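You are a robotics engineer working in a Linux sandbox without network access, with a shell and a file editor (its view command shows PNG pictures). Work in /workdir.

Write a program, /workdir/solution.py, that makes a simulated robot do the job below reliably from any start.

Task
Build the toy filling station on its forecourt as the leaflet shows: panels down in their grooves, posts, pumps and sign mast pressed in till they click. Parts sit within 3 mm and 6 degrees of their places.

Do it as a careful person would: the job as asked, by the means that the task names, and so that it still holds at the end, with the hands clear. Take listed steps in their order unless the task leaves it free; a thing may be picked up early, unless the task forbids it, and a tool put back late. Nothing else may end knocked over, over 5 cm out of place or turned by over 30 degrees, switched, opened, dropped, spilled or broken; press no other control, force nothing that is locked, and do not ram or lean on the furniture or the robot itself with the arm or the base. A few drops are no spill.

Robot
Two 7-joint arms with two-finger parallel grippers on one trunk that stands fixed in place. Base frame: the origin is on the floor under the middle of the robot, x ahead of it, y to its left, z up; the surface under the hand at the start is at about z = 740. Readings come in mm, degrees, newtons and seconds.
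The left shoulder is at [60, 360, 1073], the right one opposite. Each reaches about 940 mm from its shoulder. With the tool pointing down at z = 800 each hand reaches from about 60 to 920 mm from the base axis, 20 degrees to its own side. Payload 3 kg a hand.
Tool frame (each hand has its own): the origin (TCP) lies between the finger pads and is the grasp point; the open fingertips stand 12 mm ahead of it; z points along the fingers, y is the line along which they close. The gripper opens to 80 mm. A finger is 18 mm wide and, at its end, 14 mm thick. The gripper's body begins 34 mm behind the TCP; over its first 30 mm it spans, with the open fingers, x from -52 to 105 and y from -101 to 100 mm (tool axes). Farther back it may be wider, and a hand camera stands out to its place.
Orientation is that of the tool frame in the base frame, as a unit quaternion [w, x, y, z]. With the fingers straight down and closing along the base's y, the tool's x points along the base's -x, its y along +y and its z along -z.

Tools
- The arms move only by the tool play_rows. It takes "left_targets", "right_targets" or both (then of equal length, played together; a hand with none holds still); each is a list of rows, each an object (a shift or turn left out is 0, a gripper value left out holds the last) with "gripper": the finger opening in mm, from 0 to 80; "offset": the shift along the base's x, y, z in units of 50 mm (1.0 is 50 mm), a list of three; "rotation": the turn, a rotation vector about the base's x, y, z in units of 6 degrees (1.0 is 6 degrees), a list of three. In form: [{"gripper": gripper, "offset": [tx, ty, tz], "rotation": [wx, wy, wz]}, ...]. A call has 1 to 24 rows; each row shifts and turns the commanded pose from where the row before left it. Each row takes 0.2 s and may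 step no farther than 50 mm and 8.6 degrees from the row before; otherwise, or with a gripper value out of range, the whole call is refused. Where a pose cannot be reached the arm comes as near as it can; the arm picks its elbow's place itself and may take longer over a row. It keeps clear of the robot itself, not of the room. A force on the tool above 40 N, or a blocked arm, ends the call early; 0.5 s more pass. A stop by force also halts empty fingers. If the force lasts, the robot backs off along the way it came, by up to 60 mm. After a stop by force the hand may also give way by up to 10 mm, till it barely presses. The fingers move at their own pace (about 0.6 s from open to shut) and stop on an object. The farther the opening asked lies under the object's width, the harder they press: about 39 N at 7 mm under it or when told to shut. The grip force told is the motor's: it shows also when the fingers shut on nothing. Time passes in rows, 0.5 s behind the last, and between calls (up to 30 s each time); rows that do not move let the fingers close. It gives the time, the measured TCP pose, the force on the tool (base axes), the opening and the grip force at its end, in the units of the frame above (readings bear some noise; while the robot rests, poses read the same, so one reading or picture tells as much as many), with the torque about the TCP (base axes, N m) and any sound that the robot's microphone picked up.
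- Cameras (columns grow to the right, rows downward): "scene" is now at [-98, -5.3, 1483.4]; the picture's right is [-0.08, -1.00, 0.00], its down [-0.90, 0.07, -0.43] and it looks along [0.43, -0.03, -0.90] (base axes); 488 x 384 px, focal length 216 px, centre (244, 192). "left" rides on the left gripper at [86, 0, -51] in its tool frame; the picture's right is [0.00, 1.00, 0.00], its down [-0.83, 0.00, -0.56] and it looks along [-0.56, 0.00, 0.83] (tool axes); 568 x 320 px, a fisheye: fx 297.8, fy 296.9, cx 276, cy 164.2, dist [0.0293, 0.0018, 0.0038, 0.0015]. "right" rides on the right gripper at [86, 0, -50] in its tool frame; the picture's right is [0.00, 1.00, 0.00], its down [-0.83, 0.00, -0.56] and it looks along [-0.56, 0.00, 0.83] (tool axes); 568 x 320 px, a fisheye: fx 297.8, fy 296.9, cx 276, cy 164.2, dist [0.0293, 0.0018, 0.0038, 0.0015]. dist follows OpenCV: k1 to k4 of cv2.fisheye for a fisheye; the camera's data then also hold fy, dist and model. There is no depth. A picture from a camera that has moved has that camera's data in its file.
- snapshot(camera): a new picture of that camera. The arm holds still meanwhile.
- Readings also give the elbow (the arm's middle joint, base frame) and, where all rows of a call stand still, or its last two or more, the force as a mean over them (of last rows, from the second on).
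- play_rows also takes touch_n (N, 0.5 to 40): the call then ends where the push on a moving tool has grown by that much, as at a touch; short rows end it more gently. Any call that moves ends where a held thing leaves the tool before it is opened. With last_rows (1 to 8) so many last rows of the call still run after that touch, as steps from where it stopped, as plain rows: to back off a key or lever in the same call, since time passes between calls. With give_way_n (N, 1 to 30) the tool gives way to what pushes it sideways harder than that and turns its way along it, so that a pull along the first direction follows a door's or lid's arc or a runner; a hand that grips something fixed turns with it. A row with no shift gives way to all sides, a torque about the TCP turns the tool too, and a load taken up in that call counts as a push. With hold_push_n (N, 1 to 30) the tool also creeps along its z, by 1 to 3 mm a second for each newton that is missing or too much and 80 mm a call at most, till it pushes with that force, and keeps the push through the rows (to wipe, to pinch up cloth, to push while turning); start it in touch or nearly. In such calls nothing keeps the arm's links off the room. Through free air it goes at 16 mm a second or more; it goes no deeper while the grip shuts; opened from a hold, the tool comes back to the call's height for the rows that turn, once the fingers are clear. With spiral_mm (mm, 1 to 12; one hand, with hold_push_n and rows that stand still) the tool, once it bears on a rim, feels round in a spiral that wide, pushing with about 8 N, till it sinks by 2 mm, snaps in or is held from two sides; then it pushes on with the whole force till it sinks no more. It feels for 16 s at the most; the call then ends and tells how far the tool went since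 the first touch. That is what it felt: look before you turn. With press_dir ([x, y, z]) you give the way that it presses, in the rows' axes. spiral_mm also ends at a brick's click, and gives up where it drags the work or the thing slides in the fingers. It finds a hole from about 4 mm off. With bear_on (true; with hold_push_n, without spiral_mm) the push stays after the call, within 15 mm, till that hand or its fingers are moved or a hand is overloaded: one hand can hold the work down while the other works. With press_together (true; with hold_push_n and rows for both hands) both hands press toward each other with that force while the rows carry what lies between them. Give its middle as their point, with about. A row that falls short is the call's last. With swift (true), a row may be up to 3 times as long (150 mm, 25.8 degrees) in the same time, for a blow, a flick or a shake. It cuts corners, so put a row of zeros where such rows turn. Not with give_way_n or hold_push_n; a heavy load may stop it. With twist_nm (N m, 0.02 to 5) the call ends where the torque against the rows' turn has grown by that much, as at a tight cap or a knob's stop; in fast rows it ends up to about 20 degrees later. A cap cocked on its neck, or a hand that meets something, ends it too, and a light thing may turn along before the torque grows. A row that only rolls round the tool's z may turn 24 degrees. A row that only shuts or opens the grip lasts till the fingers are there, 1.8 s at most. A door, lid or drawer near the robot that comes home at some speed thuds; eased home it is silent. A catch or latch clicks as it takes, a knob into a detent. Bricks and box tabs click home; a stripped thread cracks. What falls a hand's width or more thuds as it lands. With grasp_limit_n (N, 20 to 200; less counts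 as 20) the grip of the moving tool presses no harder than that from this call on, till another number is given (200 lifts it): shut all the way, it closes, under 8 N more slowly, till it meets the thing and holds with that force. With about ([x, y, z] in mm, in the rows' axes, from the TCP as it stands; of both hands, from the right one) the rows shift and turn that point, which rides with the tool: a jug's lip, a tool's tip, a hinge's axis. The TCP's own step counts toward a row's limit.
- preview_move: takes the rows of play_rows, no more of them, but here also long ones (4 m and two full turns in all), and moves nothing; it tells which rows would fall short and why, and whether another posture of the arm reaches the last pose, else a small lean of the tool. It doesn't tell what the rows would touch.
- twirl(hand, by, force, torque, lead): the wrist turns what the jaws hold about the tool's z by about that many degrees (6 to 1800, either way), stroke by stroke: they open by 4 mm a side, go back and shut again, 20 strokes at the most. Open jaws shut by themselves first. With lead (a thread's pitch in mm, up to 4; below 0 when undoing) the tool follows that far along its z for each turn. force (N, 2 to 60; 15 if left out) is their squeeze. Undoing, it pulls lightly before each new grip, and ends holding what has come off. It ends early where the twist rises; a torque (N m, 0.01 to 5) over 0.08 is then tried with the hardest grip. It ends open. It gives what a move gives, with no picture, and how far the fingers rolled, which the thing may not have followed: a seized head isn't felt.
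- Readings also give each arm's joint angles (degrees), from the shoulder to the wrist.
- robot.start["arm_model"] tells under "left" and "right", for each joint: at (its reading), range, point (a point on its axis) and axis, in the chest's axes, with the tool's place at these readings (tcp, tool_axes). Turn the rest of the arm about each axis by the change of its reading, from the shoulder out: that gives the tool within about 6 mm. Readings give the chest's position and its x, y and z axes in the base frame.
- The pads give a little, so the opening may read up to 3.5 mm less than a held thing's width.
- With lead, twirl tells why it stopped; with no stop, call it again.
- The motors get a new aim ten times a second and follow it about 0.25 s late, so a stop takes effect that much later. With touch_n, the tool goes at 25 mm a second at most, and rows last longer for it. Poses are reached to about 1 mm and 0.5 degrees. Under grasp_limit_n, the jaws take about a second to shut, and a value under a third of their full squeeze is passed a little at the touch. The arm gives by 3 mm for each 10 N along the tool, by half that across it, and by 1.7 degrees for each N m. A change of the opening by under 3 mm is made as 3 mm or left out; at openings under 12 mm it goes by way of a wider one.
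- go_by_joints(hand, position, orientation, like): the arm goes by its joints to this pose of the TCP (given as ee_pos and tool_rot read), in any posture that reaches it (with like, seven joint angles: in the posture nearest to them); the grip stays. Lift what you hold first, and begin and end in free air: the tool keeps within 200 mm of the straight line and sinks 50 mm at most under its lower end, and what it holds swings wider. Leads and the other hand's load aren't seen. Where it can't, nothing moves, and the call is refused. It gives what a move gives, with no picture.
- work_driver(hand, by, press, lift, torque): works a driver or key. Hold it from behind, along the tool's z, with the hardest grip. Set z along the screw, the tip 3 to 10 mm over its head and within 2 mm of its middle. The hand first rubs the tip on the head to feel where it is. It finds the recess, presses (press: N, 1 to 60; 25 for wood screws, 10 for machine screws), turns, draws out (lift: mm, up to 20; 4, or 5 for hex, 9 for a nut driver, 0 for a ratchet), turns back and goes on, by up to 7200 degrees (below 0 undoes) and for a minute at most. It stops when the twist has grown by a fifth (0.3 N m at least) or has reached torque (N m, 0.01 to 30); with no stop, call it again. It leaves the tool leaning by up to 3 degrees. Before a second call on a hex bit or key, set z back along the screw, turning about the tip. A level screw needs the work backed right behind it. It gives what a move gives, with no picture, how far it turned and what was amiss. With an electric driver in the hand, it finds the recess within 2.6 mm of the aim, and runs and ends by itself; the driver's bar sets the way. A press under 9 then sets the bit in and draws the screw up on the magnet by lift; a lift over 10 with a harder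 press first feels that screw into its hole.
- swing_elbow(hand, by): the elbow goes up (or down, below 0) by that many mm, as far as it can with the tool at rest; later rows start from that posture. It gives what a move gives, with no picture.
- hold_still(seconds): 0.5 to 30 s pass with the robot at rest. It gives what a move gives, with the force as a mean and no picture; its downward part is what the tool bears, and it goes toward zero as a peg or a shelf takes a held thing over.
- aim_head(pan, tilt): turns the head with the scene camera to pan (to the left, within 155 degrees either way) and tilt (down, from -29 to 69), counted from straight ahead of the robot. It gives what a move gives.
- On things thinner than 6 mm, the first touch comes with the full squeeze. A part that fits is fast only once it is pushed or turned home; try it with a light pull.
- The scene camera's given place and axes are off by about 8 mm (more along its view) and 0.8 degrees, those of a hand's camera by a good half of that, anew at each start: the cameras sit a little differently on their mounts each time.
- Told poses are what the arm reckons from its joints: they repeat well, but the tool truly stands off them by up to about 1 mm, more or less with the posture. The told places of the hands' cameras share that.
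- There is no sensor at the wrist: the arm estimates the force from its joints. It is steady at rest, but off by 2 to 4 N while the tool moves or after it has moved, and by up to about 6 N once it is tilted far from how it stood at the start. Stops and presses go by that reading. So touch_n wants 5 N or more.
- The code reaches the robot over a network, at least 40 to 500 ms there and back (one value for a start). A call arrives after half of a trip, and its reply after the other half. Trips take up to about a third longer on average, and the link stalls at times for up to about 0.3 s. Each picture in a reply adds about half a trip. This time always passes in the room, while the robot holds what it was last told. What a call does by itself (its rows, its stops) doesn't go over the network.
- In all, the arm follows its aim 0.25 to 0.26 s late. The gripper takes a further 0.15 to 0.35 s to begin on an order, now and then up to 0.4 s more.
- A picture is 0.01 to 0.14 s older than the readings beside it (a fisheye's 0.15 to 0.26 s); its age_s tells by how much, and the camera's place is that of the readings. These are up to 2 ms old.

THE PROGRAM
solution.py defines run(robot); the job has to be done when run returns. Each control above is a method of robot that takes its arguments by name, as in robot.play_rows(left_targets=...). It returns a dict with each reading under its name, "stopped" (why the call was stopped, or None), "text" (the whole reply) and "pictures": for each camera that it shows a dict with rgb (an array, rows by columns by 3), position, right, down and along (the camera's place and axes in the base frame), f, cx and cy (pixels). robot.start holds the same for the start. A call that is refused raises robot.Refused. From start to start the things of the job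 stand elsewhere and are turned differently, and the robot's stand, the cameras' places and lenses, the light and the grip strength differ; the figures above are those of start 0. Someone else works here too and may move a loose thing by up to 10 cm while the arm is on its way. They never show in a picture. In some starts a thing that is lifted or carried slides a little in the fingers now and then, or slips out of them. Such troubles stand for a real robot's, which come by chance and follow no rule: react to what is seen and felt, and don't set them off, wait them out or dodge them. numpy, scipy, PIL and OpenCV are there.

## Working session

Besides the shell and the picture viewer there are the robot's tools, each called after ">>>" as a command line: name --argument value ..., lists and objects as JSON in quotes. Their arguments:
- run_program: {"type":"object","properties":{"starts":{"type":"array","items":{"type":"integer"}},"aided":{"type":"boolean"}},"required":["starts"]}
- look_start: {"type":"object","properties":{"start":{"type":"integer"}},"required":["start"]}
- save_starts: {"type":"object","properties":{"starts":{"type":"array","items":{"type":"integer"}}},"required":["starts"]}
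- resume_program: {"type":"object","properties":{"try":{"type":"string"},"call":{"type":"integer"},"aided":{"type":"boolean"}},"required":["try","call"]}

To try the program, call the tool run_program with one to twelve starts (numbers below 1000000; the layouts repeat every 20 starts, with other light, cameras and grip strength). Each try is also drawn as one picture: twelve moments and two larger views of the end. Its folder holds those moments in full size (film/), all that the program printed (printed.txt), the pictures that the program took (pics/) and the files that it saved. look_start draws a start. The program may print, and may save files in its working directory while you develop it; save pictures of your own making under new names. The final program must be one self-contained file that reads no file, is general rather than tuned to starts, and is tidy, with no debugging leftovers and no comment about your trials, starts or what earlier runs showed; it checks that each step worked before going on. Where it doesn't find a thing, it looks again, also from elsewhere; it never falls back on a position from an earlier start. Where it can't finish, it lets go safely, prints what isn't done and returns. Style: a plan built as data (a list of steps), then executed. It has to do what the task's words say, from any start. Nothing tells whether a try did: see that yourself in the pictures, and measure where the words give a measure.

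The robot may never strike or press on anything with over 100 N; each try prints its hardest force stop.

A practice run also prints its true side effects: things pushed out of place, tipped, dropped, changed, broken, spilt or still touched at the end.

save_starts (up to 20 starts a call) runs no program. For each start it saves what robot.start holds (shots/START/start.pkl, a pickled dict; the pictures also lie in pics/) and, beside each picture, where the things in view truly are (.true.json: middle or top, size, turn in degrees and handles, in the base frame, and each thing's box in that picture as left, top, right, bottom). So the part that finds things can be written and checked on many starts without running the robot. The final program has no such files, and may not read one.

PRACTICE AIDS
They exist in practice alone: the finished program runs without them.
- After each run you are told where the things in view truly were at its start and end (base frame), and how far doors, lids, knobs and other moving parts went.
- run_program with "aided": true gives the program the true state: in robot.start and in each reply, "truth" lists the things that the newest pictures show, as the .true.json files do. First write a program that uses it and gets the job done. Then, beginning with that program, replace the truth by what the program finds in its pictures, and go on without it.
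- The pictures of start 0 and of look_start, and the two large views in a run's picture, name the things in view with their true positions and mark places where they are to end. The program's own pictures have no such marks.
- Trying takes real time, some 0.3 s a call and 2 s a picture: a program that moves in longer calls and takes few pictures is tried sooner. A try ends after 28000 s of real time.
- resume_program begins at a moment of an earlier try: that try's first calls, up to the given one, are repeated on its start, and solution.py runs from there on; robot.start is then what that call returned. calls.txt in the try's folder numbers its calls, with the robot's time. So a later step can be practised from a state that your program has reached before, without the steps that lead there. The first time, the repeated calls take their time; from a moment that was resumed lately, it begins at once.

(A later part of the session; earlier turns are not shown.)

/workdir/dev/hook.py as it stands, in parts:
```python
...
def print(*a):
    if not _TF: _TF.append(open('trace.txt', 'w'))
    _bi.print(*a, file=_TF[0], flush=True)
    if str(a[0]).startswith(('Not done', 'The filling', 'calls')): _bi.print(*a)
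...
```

>>> run_program --starts '[202,212,213,214,215,216,217,218,219,220,221,222]' --aided true

```text
start 202: the program ran to its end; ended at 965 s after 542 calls; force stops 0; side effects: none; picture: runs/024_start202/film.png
truly, at the start (base frame, mm): red door panel middle [600.0, 250.0, 782.0], turned -90.0 degrees; blue window panel middle [600.0, 350.0, 782.0], turned -90.0 degrees; yellow wall panel middle [685.0, 250.0, 782.0], turned -90.0 degrees; red shop roof middle [704.0, -347.0, 762.0], turned -56.0 degrees; black toy ramp middle [426.0, -217.0, 758.0], turned 99.0 degrees; grooved post middle [510.0, 225.0, 792.0], turned -90.0 degrees; grooved post middle [510.0, 280.0, 792.0], turned -90.0 degrees; grooved post middle [510.0, 335.0, 792.0], turned -90.0 degrees; grooved post middle [510.0, 390.0, 792.0], turned -90.0 degrees; red toy fuel pump middle [549.0, -252.0, 758.0], turned -44.0 degrees; green toy fuel pump middle [549.0, -152.0, 758.0], turned -178.0 degrees; yellow sign mast middle [658.0, -242.0, 755.0], turned -175.0 degrees; toy forecourt middle [605.0, 34.0, 755.0], turned -90.0 degrees; filling station kit board middle [590.0, 20.0, 752.0], turned -90.0 degrees; filling station leaflet middle [902.0, 71.0, 873.0], turned -95.0 degrees; red t-shirt middle [883.0, 502.0, 772.0], its own corners (two of the hem, then the upper outer ends) [[804.0, 497.0, 741.0], [876.0, 506.0, 741.0], [932.0, 403.0, 741.0], [828.0, 578.0, 741.0]], the middle of its top edge [966.0, 480.0, 745.0], 20% lying open
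truly, at the end (base frame, mm): red door panel middle [610.0, 106.0, 797.0], turned -90.0 degrees; blue window panel middle [646.0, 141.0, 796.0], turned 0.0 degrees; yellow wall panel middle [681.0, 105.0, 796.0], turned -90.0 degrees; red shop roof middle [646.0, 106.0, 846.0], turned -90.0 degrees; black toy ramp middle [563.0, -103.0, 758.0], turned -90.0 degrees; grooved post middle [682.0, 142.0, 796.0], turned -90.0 degrees; grooved post middle [682.0, 70.0, 795.0], turned -90.0 degrees; grooved post middle [610.0, 142.0, 796.0], turned -90.0 degrees; grooved post middle [610.0, 70.0, 796.0], turned -90.0 degrees; red toy fuel pump middle [628.0, 10.0, 784.0], turned -90.0 degrees; green toy fuel pump middle [628.0, -46.0, 784.0], turned -90.0 degrees; yellow sign mast middle [678.0, -46.0, 805.0], turned -90.0 degrees; blue lead middle [520.0, 735.0, 742.0]; blue plug middle [637.0, 712.0, 746.0], turned -90.0 degrees
The filling station is built.
calls 542 cpu 101 wall 1189

start 212: the program ran to its end; ended at 900 s after 561 calls; force stops 0; side effects: none; picture: runs/024_start212/film.png
truly, at the start (base frame, mm): red door panel middle [600.0, 250.0, 782.0], turned -90.0 degrees; blue window panel middle [600.0, 350.0, 782.0], turned -90.0 degrees; yellow wall panel middle [685.0, 250.0, 782.0], turned -90.0 degrees; red shop roof middle [585.0, -355.0, 762.0], turned 91.0 degrees; black toy ramp middle [438.0, 0.0, 758.0], turned -120.0 degrees; grooved post middle [510.0, 225.0, 792.0], turned -90.0 degrees; grooved post middle [510.0, 280.0, 792.0], turned -90.0 degrees; grooved post middle [510.0, 335.0, 792.0], turned -90.0 degrees; grooved post middle [510.0, 390.0, 792.0], turned -90.0 degrees; red toy fuel pump middle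 [458.0, -192.0, 758.0], turned -34.0 degrees; green toy fuel pump middle [436.0, -130.0, 758.0], turned 110.0 degrees; yellow sign mast middle [517.0, -175.0, 755.0], turned 66.0 degrees; toy forecourt middle [605.0, 34.0, 755.0], turned -90.0 degrees; filling station kit board middle [590.0, 20.0, 752.0], turned -90.0 degrees; filling station leaflet middle [927.0, 67.0, 873.0], turned -79.0 degrees; red t-shirt middle [883.0, 502.0, 772.0], its own corners (two of the hem, then the upper outer ends) [[804.0, 497.0, 741.0], [876.0, 506.0, 741.0], [932.0, 403.0, 741.0], [828.0, 578.0, 741.0]], the middle of its top edge [966.0, 480.0, 745.0], 20% lying open
truly, at the end (base frame, mm): red door panel middle [609.0, 106.0, 796.0], turned -90.0 degrees; blue window panel middle [645.0, 142.0, 796.0], turned 0.0 degrees; yellow wall panel middle [681.0, 106.0, 796.0], turned -91.0 degrees; red shop roof middle [645.0, 105.0, 846.0], turned 90.0 degrees; black toy ramp middle [564.0, -103.0, 758.0], turned -90.0 degrees; grooved post middle [681.0, 142.0, 796.0], turned -90.0 degrees; grooved post middle [681.0, 70.0, 796.0], turned -90.0 degrees; grooved post middle [609.0, 142.0, 796.0], turned -90.0 degrees; grooved post middle [609.0, 70.0, 796.0], turned -90.0 degrees; red toy fuel pump middle [627.0, 10.0, 784.0], turned 90.0 degrees; green toy fuel pump middle [627.0, -46.0, 784.0], turned -90.0 degrees; yellow sign mast middle [677.0, -46.0, 805.0], turned 90.0 degrees; blue lead middle [520.0, 735.0, 742.0]
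The filling station is built.
calls 561 cpu 126 wall 1226

start 213: the program ran to its end; ended at 1021 s after 600 calls; force stops 0; side effects: none; picture: runs/024_start213/film.png
truly, at the start (base frame, mm): red door panel middle [450.0, 200.0, 782.0], turned -90.0 degrees; blue window panel middle [450.0, 300.0, 782.0], turned -90.0 degrees; yellow wall panel middle [535.0, 200.0, 782.0], turned -90.0 degrees; red shop roof middle [513.0, -456.0, 762.0], turned 75.0 degrees; black toy ramp middle [337.0, -192.0, 758.0], turned -77.0 degrees; grooved post middle [360.0, 175.0, 792.0], turned -90.0 degrees; grooved post middle [360.0, 230.0, 792.0], turned -90.0 degrees; grooved post middle [360.0, 285.0, 792.0], turned -90.0 degrees; grooved post middle [360.0, 340.0, 792.0], turned -90.0 degrees; red toy fuel pump middle [313.0, -69.0, 758.0], turned 155.0 degrees; green toy fuel pump middle [478.0, -291.0, 758.0], turned -47.0 degrees; yellow sign mast middle [396.0, -275.0, 755.0], turned 110.0 degrees; filling station leaflet middle [768.0, 52.0, 873.0], turned -94.0 degrees; toy forecourt middle [455.0, -16.0, 755.0], turned -90.0 degrees; filling station kit board middle [440.0, -30.0, 752.0], turned -90.0 degrees; red t-shirt middle [733.0, 452.0, 772.0], its own corners (two of the hem, then the upper outer ends) [[654.0, 447.0, 741.0], [726.0, 456.0, 741.0], [782.0, 353.0, 741.0], [678.0, 528.0, 741.0]], the middle of its top edge [816.0, 430.0, 745.0], 20% lying open
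truly, at the end (base frame, mm): red door panel middle [459.0, 55.0, 796.0], turned -90.0 degrees; blue window panel middle [494.0, 92.0, 796.0], turned 0.0 degrees; yellow wall panel middle [531.0, 56.0, 796.0], turned -90.0 degrees; red shop roof middle [495.0, 55.0, 846.0], turned 90.0 degrees; black toy ramp middle [413.0, -153.0, 758.0], turned -90.0 degrees; grooved post middle [531.0, 92.0, 796.0], turned -90.0 degrees; grooved post middle [531.0, 20.0, 796.0], turned -90.0 degrees; grooved post middle [459.0, 92.0, 796.0], turned -90.0 degrees; grooved post middle [459.0, 20.0, 796.0], turned -180.0 degrees; red toy fuel pump middle [477.0, -40.0, 784.0], turned 90.0 degrees; green toy fuel pump middle [477.0, -96.0, 784.0], turned -89.0 degrees; yellow sign mast middle [527.0, -96.0, 805.0], turned -90.0 degrees; blue plug middle [487.0, 662.0, 746.0], turned -90.0 degrees; red t-shirt middle [733.0, 452.0, 772.0], its own corners (two of the hem, then the upper outer ends) [[654.0, 447.0, 741.0], [726.0, 456.0, 741.0], [782.0, 353.0, 741.0], [678.0, 528.0, 741.0]], the middle of its top edge [816.0, 430.0, 745.0], 20% lying open; blue lead middle [370.0, 685.0, 742.0]; blue plug middle [487.0, 708.0, 746.0], turned -90.0 degrees
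The filling station is built.
calls 600 cpu 119 wall 1278

start 214: the program ran to its end; ended at 1030 s after 556 calls; force stops 0; side effects: none; picture: runs/024_start214/film.png
truly, at the start (base frame, mm): red door panel middle [550.0, 250.0, 782.0], turned -90.0 degrees; blue window panel middle [550.0, 350.0, 782.0], turned -90.0 degrees; yellow wall panel middle [635.0, 250.0, 782.0], turned -90.0 degrees; red shop roof middle [658.0, -372.0, 762.0], turned 125.0 degrees; black toy ramp middle [663.0, -155.0, 758.0], turned -7.0 degrees; grooved post middle [460.0, 225.0, 792.0], turned -90.0 degrees; grooved post middle [460.0, 280.0, 792.0], turned -90.0 degrees; grooved post middle [460.0, 335.0, 792.0], turned -90.0 degrees; grooved post middle [460.0, 390.0, 792.0], turned -90.0 degrees; red toy fuel pump middle [399.0, -106.0, 758.0], turned 100.0 degrees; green toy fuel pump middle [493.0, -164.0, 758.0], turned -151.0 degrees; yellow sign mast middle [575.0, -149.0, 755.0], turned -151.0 degrees; toy forecourt middle [555.0, 34.0, 755.0], turned -90.0 degrees; filling station kit board middle [540.0, 20.0, 752.0], turned -90.0 degrees
truly, at the end (base frame, mm): red door panel middle [559.0, 105.0, 797.0], turned -90.0 degrees; blue window panel middle [595.0, 142.0, 796.0], turned 0.0 degrees; yellow wall panel middle [631.0, 105.0, 796.0], turned -90.0 degrees; red shop roof middle [595.0, 105.0, 846.0], turned 90.0 degrees; black toy ramp middle [514.0, -103.0, 758.0], turned -90.0 degrees; grooved post middle [631.0, 142.0, 796.0], turned -90.0 degrees; grooved post middle [631.0, 70.0, 796.0], turned -90.0 degrees; grooved post middle [559.0, 142.0, 796.0], turned -90.0 degrees; grooved post middle [559.0, 70.0, 796.0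], turned -90.0 degrees; red toy fuel pump middle [577.0, 10.0, 784.0], turned 90.0 degrees; green toy fuel pump middle [577.0, -46.0, 784.0], turned -90.0 degrees; yellow sign mast middle [627.0, -46.0, 805.0], turned 90.0 degrees; blue lead middle [470.0, 735.0, 742.0]; blue plug middle [587.0, 712.0, 746.0], turned -90.0 degrees
The filling station is built.
calls 556 cpu 102 wall 1245

start 215: the program ran to its end; ended at 1023 s after 582 calls; force stops 0; side effects: none; picture: runs/024_start215/film.png
truly, at the start (base frame, mm): red door panel middle [600.0, 250.0, 782.0], turned -90.0 degrees; blue window panel middle [600.0, 350.0, 782.0], turned -90.0 degrees; yellow wall panel middle [685.0, 250.0, 782.0], turned -90.0 degrees; red shop roof middle [652.0, -404.0, 762.0], turned 40.0 degrees; black toy ramp middle [464.0, -34.0, 758.0], turned 23.0 degrees; grooved post middle [510.0, 225.0, 792.0], turned -90.0 degrees; grooved post middle [510.0, 280.0, 792.0], turned -90.0 degrees; grooved post middle [510.0, 335.0, 792.0], turned -90.0 degrees; grooved post middle [510.0, 390.0, 792.0], turned -90.0 degrees; red toy fuel pump middle [433.0, -276.0, 758.0], turned -11.0 degrees; green toy fuel pump middle [575.0, -186.0, 758.0], turned -16.0 degrees; yellow sign mast middle [644.0, -165.0, 755.0], turned 142.0 degrees; toy forecourt middle [605.0, 34.0, 755.0], turned -90.0 degrees; filling station kit board middle [590.0, 20.0, 752.0], turned -90.0 degrees; filling station leaflet middle [896.0, -50.0, 873.0], turned -85.0 degrees; red t-shirt middle [883.0, 502.0, 772.0], its own corners (two of the hem, then the upper outer ends) [[804.0, 497.0, 741.0], [876.0, 506.0, 741.0], [932.0, 403.0, 741.0], [828.0, 578.0, 741.0]],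 the middle of its top edge [966.0, 480.0, 745.0], 20% lying open
truly, at the end (base frame, mm): red door panel middle [610.0, 105.0, 796.0], turned -90.0 degrees; blue window panel middle [646.0, 141.0, 796.0], turned 0.0 degrees; yellow wall panel middle [681.0, 105.0, 796.0], turned -90.0 degrees; red shop roof middle [646.0, 106.0, 846.0], turned 90.0 degrees; black toy ramp middle [564.0, -103.0, 758.0], turned -90.0 degrees; grooved post middle [682.0, 142.0, 796.0], turned -90.0 degrees; grooved post middle [682.0, 69.0, 795.0], turned -90.0 degrees; grooved post middle [610.0, 142.0, 796.0], turned -90.0 degrees; grooved post middle [610.0, 70.0, 796.0], turned -90.0 degrees; red toy fuel pump middle [628.0, 10.0, 784.0], turned -90.0 degrees; green toy fuel pump middle [628.0, -46.0, 784.0], turned -90.0 degrees; yellow sign mast middle [678.0, -46.0, 805.0], turned 91.0 degrees; blue lead middle [520.0, 735.0, 742.0]
The filling station is built.
calls 582 cpu 115 wall 1256

start 216: the program ran to its end; ended at 834 s after 532 calls; force stops 0; side effects: none; picture: runs/024_start216/film.png
truly, at the start (base frame, mm): red door panel middle [600.0, 200.0, 782.0], turned -90.0 degrees; blue window panel middle [600.0, 300.0, 782.0], turned -90.0 degrees; yellow wall panel middle [685.0, 200.0, 782.0], turned -90.0 degrees; red shop roof middle [617.0, -416.0, 762.0], turned -165.0 degrees; black toy ramp middle [426.0, -36.0, 758.0], turned 169.0 degrees; grooved post middle [510.0, 175.0, 792.0], turned -90.0 degrees; grooved post middle [510.0, 230.0, 792.0], turned -90.0 degrees; grooved post middle [510.0, 285.0, 792.0], turned -90.0 degrees; grooved post middle [510.0, 340.0, 792.0], turned -90.0 degrees; red toy fuel pump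 middle [502.0, -184.0, 758.0], turned 124.0 degrees; green toy fuel pump middle [640.0, -203.0, 758.0], turned 136.0 degrees; yellow sign mast middle [593.0, -329.0, 755.0], turned 128.0 degrees; toy forecourt middle [605.0, -16.0, 755.0], turned -90.0 degrees; filling station kit board middle [590.0, -30.0, 752.0], turned -90.0 degrees
truly, at the end (base frame, mm): red door panel middle [610.0, 56.0, 796.0], turned -90.0 degrees; blue window panel middle [646.0, 92.0, 796.0], turned 180.0 degrees; yellow wall panel middle [681.0, 55.0, 796.0], turned -90.0 degrees; red shop roof middle [646.0, 55.0, 846.0], turned -90.0 degrees; black toy ramp middle [564.0, -153.0, 758.0], turned -89.0 degrees; grooved post middle [682.0, 92.0, 796.0], turned -90.0 degrees; grooved post middle [682.0, 20.0, 796.0], turned -90.0 degrees; grooved post middle [610.0, 92.0, 796.0], turned -90.0 degrees; grooved post middle [610.0, 20.0, 796.0], turned -90.0 degrees; red toy fuel pump middle [628.0, -40.0, 784.0], turned 90.0 degrees; green toy fuel pump middle [628.0, -96.0, 784.0], turned -90.0 degrees; yellow sign mast middle [678.0, -96.0, 805.0], turned -90.0 degrees; blue lead middle [520.0, 685.0, 742.0]
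The filling station is built.
calls 532 cpu 101 wall 1143

start 217: the program ran to its end; ended at 935 s after 547 calls; force stops 0; side effects: none; picture: runs/024_start217/film.png
truly, at the start (base frame, mm): red door panel middle [450.0, 300.0, 782.0], turned -90.0 degrees; blue window panel middle [450.0, 400.0, 782.0], turned -90.0 degrees; yellow wall panel middle [535.0, 300.0, 782.0], turned -90.0 degrees; red shop roof middle [468.0, -299.0, 762.0], turned 99.0 degrees; black toy ramp middle [278.0, 94.0, 758.0], turned -26.0 degrees; grooved post middle [360.0, 275.0, 792.0], turned -90.0 degrees; grooved post middle [360.0, 330.0, 792.0], turned -90.0 degrees; grooved post middle [360.0, 385.0, 792.0], turned -90.0 degrees; grooved post middle [360.0, 440.0, 792.0], turned -90.0 degrees; red toy fuel pump middle [292.0, 0.0, 758.0], turned 119.0 degrees; green toy fuel pump middle [537.0, -111.0, 758.0], turned 143.0 degrees; yellow sign mast middle [475.0, -59.0, 755.0], turned 71.0 degrees; red t-shirt middle [733.0, 551.0, 772.0], its own corners (two of the hem, then the upper outer ends) [[654.0, 546.0, 741.0], [726.0, 556.0, 741.0], [782.0, 453.0, 741.0], [678.0, 628.0, 741.0]], the middle of its top edge [816.0, 529.0, 745.0], 20% lying open; filling station leaflet middle [765.0, 112.0, 873.0], turned -100.0 degrees; toy forecourt middle [455.0, 84.0, 755.0], turned -90.0 degrees; filling station kit board middle [440.0, 70.0, 752.0], turned -90.0 degrees
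truly, at the end (base frame, mm): red door panel middle [459.0, 156.0, 796.0], turned -90.0 degrees; blue window panel middle [495.0, 191.0, 796.0], turned 180.0 degrees; yellow wall panel middle [531.0, 155.0, 796.0], turned -90.0 degrees; red shop roof middle [495.0, 155.0, 846.0], turned 90.0 degrees; black toy ramp middle [413.0, -53.0, 758.0], turned -90.0 degrees; grooved post middle [531.0, 192.0, 796.0], turned -90.0 degrees; grooved post middle [531.0, 120.0, 796.0], turned -90.0 degrees; grooved post middle [459.0, 192.0, 796.0], turned -180.0 degrees; grooved post middle [459.0, 120.0, 796.0], turned -90.0 degrees; red toy fuel pump middle [477.0, 60.0, 784.0], turned 90.0 degrees; green toy fuel pump middle [477.0, 4.0, 784.0], turned -90.0 degrees; yellow sign mast middle [527.0, 4.0, 805.0], turned -90.0 degrees; blue plug middle [487.0, 762.0, 746.0], turned -90.0 degrees; red t-shirt middle [733.0, 551.0, 772.0], its own corners (two of the hem, then the upper outer ends) [[654.0, 546.0, 741.0], [726.0, 556.0, 741.0], [782.0, 453.0, 741.0], [678.0, 628.0, 741.0]], the middle of its top edge [816.0, 529.0, 745.0], 20% lying open; blue lead middle [371.0, 785.0, 742.0]; blue plug middle [487.0, 808.0, 746.0], turned -90.0 degrees
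The filling station is built.
calls 547 cpu 100 wall 1161

start 218: the program ran to its end; ended at 1034 s after 623 calls; force stops 0; side effects: none; picture: runs/024_start218/film.png
truly, at the start (base frame, mm): red door panel middle [450.0, 300.0, 782.0], turned -90.0 degrees; blue window panel middle [450.0, 400.0, 782.0], turned -90.0 degrees; yellow wall panel middle [535.0, 300.0, 782.0], turned -90.0 degrees; red shop roof middle [460.0, -331.0, 762.0], turned 120.0 degrees; black toy ramp middle [431.0, -88.0, 758.0], turned 71.0 degrees; grooved post middle [360.0, 275.0, 792.0], turned -90.0 degrees; grooved post middle [360.0, 330.0, 792.0], turned -90.0 degrees; grooved post middle [360.0, 385.0, 792.0], turned -90.0 degrees; grooved post middle [360.0, 440.0, 792.0], turned -90.0 degrees; red toy fuel pump middle [352.0, -120.0, 758.0], turned -105.0 degrees; green toy fuel pump middle [284.0, -175.0, 758.0], turned 38.0 degrees; yellow sign mast middle [566.0, -191.0, 755.0], turned -94.0 degrees; toy forecourt middle [455.0, 84.0, 755.0], turned -90.0 degrees; filling station leaflet middle [770.0, 65.0, 873.0], turned -100.0 degrees; filling station kit board middle [440.0, 70.0, 752.0], turned -90.0 degrees
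truly, at the end (base frame, mm): red door panel middle [459.0, 156.0, 796.0], turned -90.0 degrees; blue window panel middle [494.0, 192.0, 796.0], turned -180.0 degrees; yellow wall panel middle [530.0, 156.0, 796.0], turned -90.0 degrees; red shop roof middle [494.0, 155.0, 846.0], turned 90.0 degrees; black toy ramp middle [413.0, -53.0, 758.0], turned -90.0 degrees; grooved post middle [531.0, 192.0, 796.0], turned -180.0 degrees; grooved post middle [531.0, 120.0, 796.0], turned -90.0 degrees; grooved post middle [459.0, 192.0, 796.0], turned -180.0 degrees; grooved post middle [459.0, 120.0, 796.0], turned -90.0 degrees; red toy fuel pump middle [477.0, 60.0, 784.0], turned 90.0 degrees; green toy fuel pump middle [477.0, 4.0, 784.0], turned -90.0 degrees; yellow sign mast middle [527.0, 4.0, 805.0], turned 90.0 degrees; blue plug middle [487.0, 762.0, 746.0], turned -90.0 degrees; red t-shirt middle [733.0, 552.0, 772.0], its own corners (two of the hem, then the upper outer ends) [[654.0, 547.0, 741.0], [726.0, 556.0, 741.0], [782.0, 453.0, 741.0], [678.0, 628.0, 741.0]], the middle of its top edge [816.0, 530.0, 745.0], 20% lying open; blue lead middle [370.0, 785.0, 742.0]; blue plug middle [487.0, 808.0, 746.0], turned -90.0 degrees
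The filling station is built.
calls 623 cpu 128 wall 1383

start 219: the program ran to its end; ended at 894 s after 576 calls; force stops 0; side effects: none; picture: runs/024_start219/film.png
truly, at the start (base frame, mm): red door panel middle [550.0, 250.0, 782.0], turned -90.0 degrees; blue window panel middle [550.0, 350.0, 782.0], turned -90.0 degrees; yellow wall panel middle [635.0, 250.0, 782.0], turned -90.0 degrees; red shop roof middle [550.0, -387.0, 762.0], turned -148.0 degrees; black toy ramp middle [380.0, -102.0, 758.0], turned -27.0 degrees; grooved post middle [460.0, 225.0, 792.0], turned -90.0 degrees; grooved post middle [460.0, 280.0, 792.0], turned -90.0 degrees; grooved post middle [460.0, 335.0, 792.0], turned -90.0 degrees; grooved post middle [460.0, 390.0, 792.0], turned -90.0 degrees; red toy fuel pump middle [420.0, -187.0, 758.0], turned 133.0 degrees; green toy fuel pump middle [508.0, -117.0, 758.0], turned -80.0 degrees; yellow sign mast middle [374.0, -269.0, 755.0], turned 136.0 degrees; toy forecourt middle [555.0, 34.0, 755.0], turned -90.0 degrees; filling station kit board middle [540.0, 20.0, 752.0], turned -90.0 degrees; filling station leaflet middle [833.0, -28.0, 873.0], turned -92.0 degrees
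truly, at the end (base frame, mm): red door panel middle [559.0, 105.0, 796.0], turned -90.0 degrees; blue window panel middle [595.0, 142.0, 796.0], turned 0.0 degrees; yellow wall panel middle [631.0, 106.0, 796.0], turned -90.0 degrees; red shop roof middle [594.0, 106.0, 846.0], turned -90.0 degrees; black toy ramp middle [514.0, -103.0, 758.0], turned -90.0 degrees; grooved post middle [631.0, 142.0, 796.0], turned -90.0 degrees; grooved post middle [631.0, 70.0, 796.0], turned -90.0 degrees; grooved post middle [559.0, 142.0, 796.0], turned -90.0 degrees; grooved post middle [559.0, 70.0, 796.0], turned -90.0 degrees; red toy fuel pump middle [577.0, 10.0, 784.0], turned -90.0 degrees; green toy fuel pump middle [577.0, -46.0, 784.0], turned -90.0 degrees; yellow sign mast middle [627.0, -46.0, 805.0], turned -90.0 degrees; blue lead middle [470.0, 735.0, 742.0]
The filling station is built.
calls 576 cpu 131 wall 1208

start 220: the program ran to its end; ended at 1085 s after 614 calls; force stops 0; side effects: none; picture: runs/024_start220/film.png
truly, at the start (base frame, mm): red door panel middle [450.0, 200.0, 782.0], turned -90.0 degrees; blue window panel middle [450.0, 300.0, 782.0], turned -90.0 degrees; yellow wall panel middle [535.0, 200.0, 782.0], turned -90.0 degrees; red shop roof middle [485.0, -409.0, 762.0], turned 171.0 degrees; black toy ramp middle [304.0, 8.0, 758.0], turned -175.0 degrees; grooved post middle [360.0, 175.0, 792.0], turned -90.0 degrees; grooved post middle [360.0, 230.0, 792.0], turned -90.0 degrees; grooved post middle [360.0, 285.0, 792.0], turned -90.0 degrees; grooved post middle [360.0, 340.0, 792.0], turned -90.0 degrees; red toy fuel pump middle [533.0, -190.0, 762.0], turned -87.0 degrees; green toy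 fuel pump middle [333.0, -182.0, 758.0], turned 80.0 degrees; yellow sign mast middle [489.0, -195.0, 755.0], turned -158.0 degrees; toy forecourt middle [455.0, -16.0, 755.0], turned -90.0 degrees; filling station kit board middle [440.0, -30.0, 752.0], turned -90.0 degrees; filling station leaflet middle [757.0, -16.0, 873.0], turned -98.0 degrees
truly, at the end (base frame, mm): red door panel middle [460.0, 56.0, 796.0], turned -90.0 degrees; blue window panel middle [495.0, 92.0, 796.0], turned 0.0 degrees; yellow wall panel middle [531.0, 57.0, 796.0], turned -90.0 degrees; red shop roof middle [496.0, 56.0, 846.0], turned 90.0 degrees; black toy ramp middle [414.0, -153.0, 758.0], turned -90.0 degrees; grooved post middle [531.0, 93.0, 796.0], turned -90.0 degrees; grooved post middle [532.0, 21.0, 796.0], turned -90.0 degrees; grooved post middle [459.0, 93.0, 796.0], turned -90.0 degrees; grooved post middle [460.0, 20.0, 795.0], turned -180.0 degrees; red toy fuel pump middle [478.0, -39.0, 784.0], turned -90.0 degrees; green toy fuel pump middle [478.0, -95.0, 784.0], turned -90.0 degrees; yellow sign mast middle [528.0, -95.0, 805.0], turned 90.0 degrees; blue plug middle [487.0, 662.0, 746.0], turned -90.0 degrees; red t-shirt middle [733.0, 452.0, 772.0], its own corners (two of the hem, then the upper outer ends) [[654.0, 447.0, 741.0], [726.0, 456.0, 741.0], [782.0, 353.0, 741.0], [678.0, 528.0, 741.0]], the middle of its top edge [816.0, 430.0, 745.0], 20% lying open; blue lead middle [370.0, 685.0, 742.0]; blue plug middle [487.0, 708.0, 746.0], turned -90.0 degrees
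The filling station is built.
calls 614 cpu 145 wall 1353

start 221: the program ran to its end; ended at 815 s after 547 calls; force stops 0; side effects: none; picture: runs/024_start221/film.png
truly, at the start (base frame, mm): red door panel middle [700.0, 250.0, 782.0], turned -90.0 degrees; blue window panel middle [700.0, 350.0, 782.0], turned -90.0 degrees; yellow wall panel middle [785.0, 250.0, 782.0], turned -90.0 degrees; red shop roof middle [591.0, -345.0, 762.0], turned 72.0 degrees; black toy ramp middle [704.0, -189.0, 758.0], turned -172.0 degrees; grooved post middle [610.0, 225.0, 792.0], turned -90.0 degrees; grooved post middle [610.0, 280.0, 792.0], turned -90.0 degrees; grooved post middle [610.0, 335.0, 792.0], turned -90.0 degrees; grooved post middle [610.0, 390.0, 792.0], turned -90.0 degrees; red toy fuel pump middle [665.0, -253.0, 758.0], turned -180.0 degrees; green toy fuel pump middle [784.0, -137.0, 758.0], turned -97.0 degrees; yellow sign mast middle [668.0, -110.0, 755.0], turned 91.0 degrees; filling station kit board middle [690.0, 20.0, 752.0], turned -90.0 degrees; toy forecourt middle [705.0, 34.0, 755.0], turned -90.0 degrees
truly, at the end (base frame, mm): red door panel middle [710.0, 106.0, 796.0], turned -90.0 degrees; blue window panel middle [745.0, 142.0, 797.0], turned -180.0 degrees; yellow wall panel middle [782.0, 106.0, 796.0], turned -90.0 degrees; red shop roof middle [746.0, 105.0, 846.0], turned 90.0 degrees; black toy ramp middle [664.0, -103.0, 758.0], turned -90.0 degrees; grooved post middle [782.0, 70.0, 796.0], turned -90.0 degrees; grooved post middle [710.0, 142.0, 796.0], turned -90.0 degrees; grooved post middle [710.0, 70.0, 796.0], turned -90.0 degrees; red toy fuel pump middle [728.0, 10.0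, 784.0], turned -90.0 degrees; green toy fuel pump middle [728.0, -46.0, 784.0], turned -90.0 degrees; yellow sign mast middle [778.0, -46.0, 805.0], turned 90.0 degrees
The filling station is built.
calls 547 cpu 91 wall 1123

start 222: the program ran to its end; ended at 880 s after 568 calls; force stops 0; side effects: none; picture: runs/024_start222/film.png
truly, at the start (base frame, mm): red door panel middle [600.0, 250.0, 782.0], turned -90.0 degrees; blue window panel middle [600.0, 350.0, 782.0], turned -90.0 degrees; yellow wall panel middle [685.0, 250.0, 782.0], turned -90.0 degrees; red shop roof middle [704.0, -347.0, 762.0], turned -56.0 degrees; black toy ramp middle [426.0, -217.0, 758.0], turned 99.0 degrees; grooved post middle [510.0, 225.0, 792.0], turned -90.0 degrees; grooved post middle [510.0, 280.0, 792.0], turned -90.0 degrees; grooved post middle [510.0, 335.0, 792.0], turned -90.0 degrees; grooved post middle [510.0, 390.0, 792.0], turned -90.0 degrees; red toy fuel pump middle [549.0, -252.0, 758.0], turned -44.0 degrees; green toy fuel pump middle [549.0, -152.0, 758.0], turned -178.0 degrees; yellow sign mast middle [658.0, -243.0, 755.0], turned -175.0 degrees; toy forecourt middle [605.0, 34.0, 755.0], turned -90.0 degrees; filling station kit board middle [590.0, 20.0, 752.0], turned -90.0 degrees; filling station leaflet middle [902.0, 70.0, 873.0], turned -95.0 degrees; red t-shirt middle [883.0, 501.0, 772.0], its own corners (two of the hem, then the upper outer ends) [[804.0, 496.0, 741.0], [876.0, 506.0, 741.0], [932.0, 403.0, 741.0], [828.0, 578.0, 741.0]], the middle of its top edge [966.0, 479.0, 745.0], 20% lying open
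truly, at the end (base frame, mm): red door panel middle [610.0, 105.0, 797.0], turned -90.0 degrees; blue window panel middle [645.0, 141.0, 796.0], turned 0.0 degrees; yellow wall panel middle [682.0, 105.0, 796.0], turned -90.0 degrees; red shop roof middle [646.0, 105.0, 846.0], turned -90.0 degrees; black toy ramp middle [564.0, -104.0, 758.0], turned -90.0 degrees; grooved post middle [682.0, 141.0, 796.0], turned -90.0 degrees; grooved post middle [682.0, 69.0, 796.0], turned -90.0 degrees; grooved post middle [610.0, 141.0, 796.0], turned -90.0 degrees; grooved post middle [610.0, 69.0, 796.0], turned -90.0 degrees; red toy fuel pump middle [628.0, 9.0, 784.0], turned -90.0 degrees; green toy fuel pump middle [628.0, -47.0, 784.0], turned -90.0 degrees; yellow sign mast middle [678.0, -47.0, 805.0], turned 90.0 degrees; blue lead middle [521.0, 735.0, 742.0]; blue plug middle [637.0, 712.0, 746.0], turned -90.0 degrees
The filling station is built.
calls 568 cpu 98 wall 1128
```

```bash
cd /workdir; python dev/brief.py 024 | grep -v "survey:" | cut -c1-200; grep -h "sits" runs/024_*/trace.txt runs/023_*/trace.txt | sed 's/.*\[\([^]]*\)\]$/\1/' | python -c "
import sys,numpy as np
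a=np.array([l.split() for l in sys.stdin],float); print(len(a),'max',np.abs(a).max(0).round(1),'p99',np.percentile(np.abs(a),99,axis=0).round(1))"; grep -c "pop" runs/02[34]_*/trace.txt | grep -v ":0"; grep -h "click is missing" runs/0[12]*/trace.txt | wc -l; cat dev/leaf.py | head -20
```

```text
# 024_start202 The filling station is built. | calls 542 cpu 101 wall 1189
   yellow wall: pop@237 (looks 1, stops 0)
# 024_start212 The filling station is built. | calls 561 cpu 126 wall 1226
   red pump: insp 0.84 e1 (looks 3, stops 0)
   green pump:  (looks 3, stops 0)
# 024_start213 The filling station is built. | calls 600 cpu 119 wall 1278
   red pump:  (looks 3, stops 0)
   green pump:  (looks 4, stops 0)
   ramp:  (looks 3, stops 0)
# 024_start214 The filling station is built. | calls 556 cpu 102 wall 1245
   red pump:  (looks 3, stops 0)
# 024_start215 The filling station is built. | calls 582 cpu 115 wall 1256
   yellow wall: pop@227 (looks 1, stops 0)
   sign mast:  (looks 3, stops 0)
   green pump:  (looks 3, stops 0)
# 024_start216 The filling station is built. | calls 532 cpu 101 wall 1143
# 024_start217 The filling station is built. | calls 547 cpu 100 wall 1161
   red pump:  (looks 3, stops 0)
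   green pump:  (looks 3, stops 0)
# 024_start218 The filling station is built. | calls 623 cpu 128 wall 1383
   post 1: it slipped out of the fingers; insp 0.78 e3 (looks 2, stops 0)
   roof: it slipped out of the fingers; insp 0.95 e1 (looks 1, stops 0)
   sign mast:  (looks 3, stops 0)
   red pump:  (looks 3, stops 0)
   green pump:  (looks 3, stops 0)
# 024_start219 The filling station is built. | calls 576 cpu 131 wall 1208
   sign mast:  (looks 3, stops 0)
   red pump:  (looks 3, stops 0)
# 024_start220 The filling station is built. | calls 614 cpu 145 wall 1353
   sign mast:  (looks 3, stops 0)
   red pump: it slipped out of the fingers x2; insp 0.78 e0 x2 (looks 2, stops 0)
# 024_start221 The filling station is built. | calls 547 cpu 91 wall 1123
   red pump:  (looks 3, stops 0)
# 024_start222 The filling station is built. | calls 568 cpu 98 wall 1128
   yellow wall: pop@237 (looks 1, stops 0)
   sign mast:  (looks 3, stops 0)
279 max [1.5 1.8 1.3 1.4 1.  1.2] p99 [1.1 1.2 1.2 1.  1.  0.9]
runs/023_start211/trace.txt:1
runs/024_start202/trace.txt:1
runs/024_start215/trace.txt:1
runs/024_start222/trace.txt:1
0
exec(open('/workdir/dev/lib.py').read())
ims={}
for d in sorted(glob.glob('/workdir/runs/017_*'))+sorted(glob.glob('/workdir/runs/015_*')):
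    lay_=int(d.split('start')[1])%20
    if lay_ in ims: continue
    R=Run(os.path.basename(d)); L=None
    for c in R.log:
        for t in c[2].get('truth') or []:
            if 'leaflet' in t['name']: L=t
        if L: break
    F=shift(*L['centre'])@turn('z',L['yaw'])@shift(y=-30)@turn('x',66)
    u,v=np.meshgrid(np.arange(-210,211,1.3),np.arange(170,-150,-1.3)); P=apply(F,np.dstack([u,v,0*u]))
    best=(0,None)
    for i in R.snaps[:45]:
        cam=R.log[i][1]['camera']
        if cam=='scene': continue
        p=R.log[i][2]['pictures'][cam]; vw=View({**p,'rgb':np.zeros((320,568,3),np.uint8)}); px=vw.project(P[::20,::20]); ins=vw.inside(px)&(px[...,1]>20)
        s=ins[4:].mean()**3/norm(vw.pose[:3,3]-F[:3,3])
        if s>best[0]: best=(s,i)
    cam=R.log[best[1]][1]['camera']; vw=View(RP.decode(R.log[best[1]][2])['pictures'][cam]); im=vw.sample(vw.project(P)).clip(0,255).astype(np.uint8)
```

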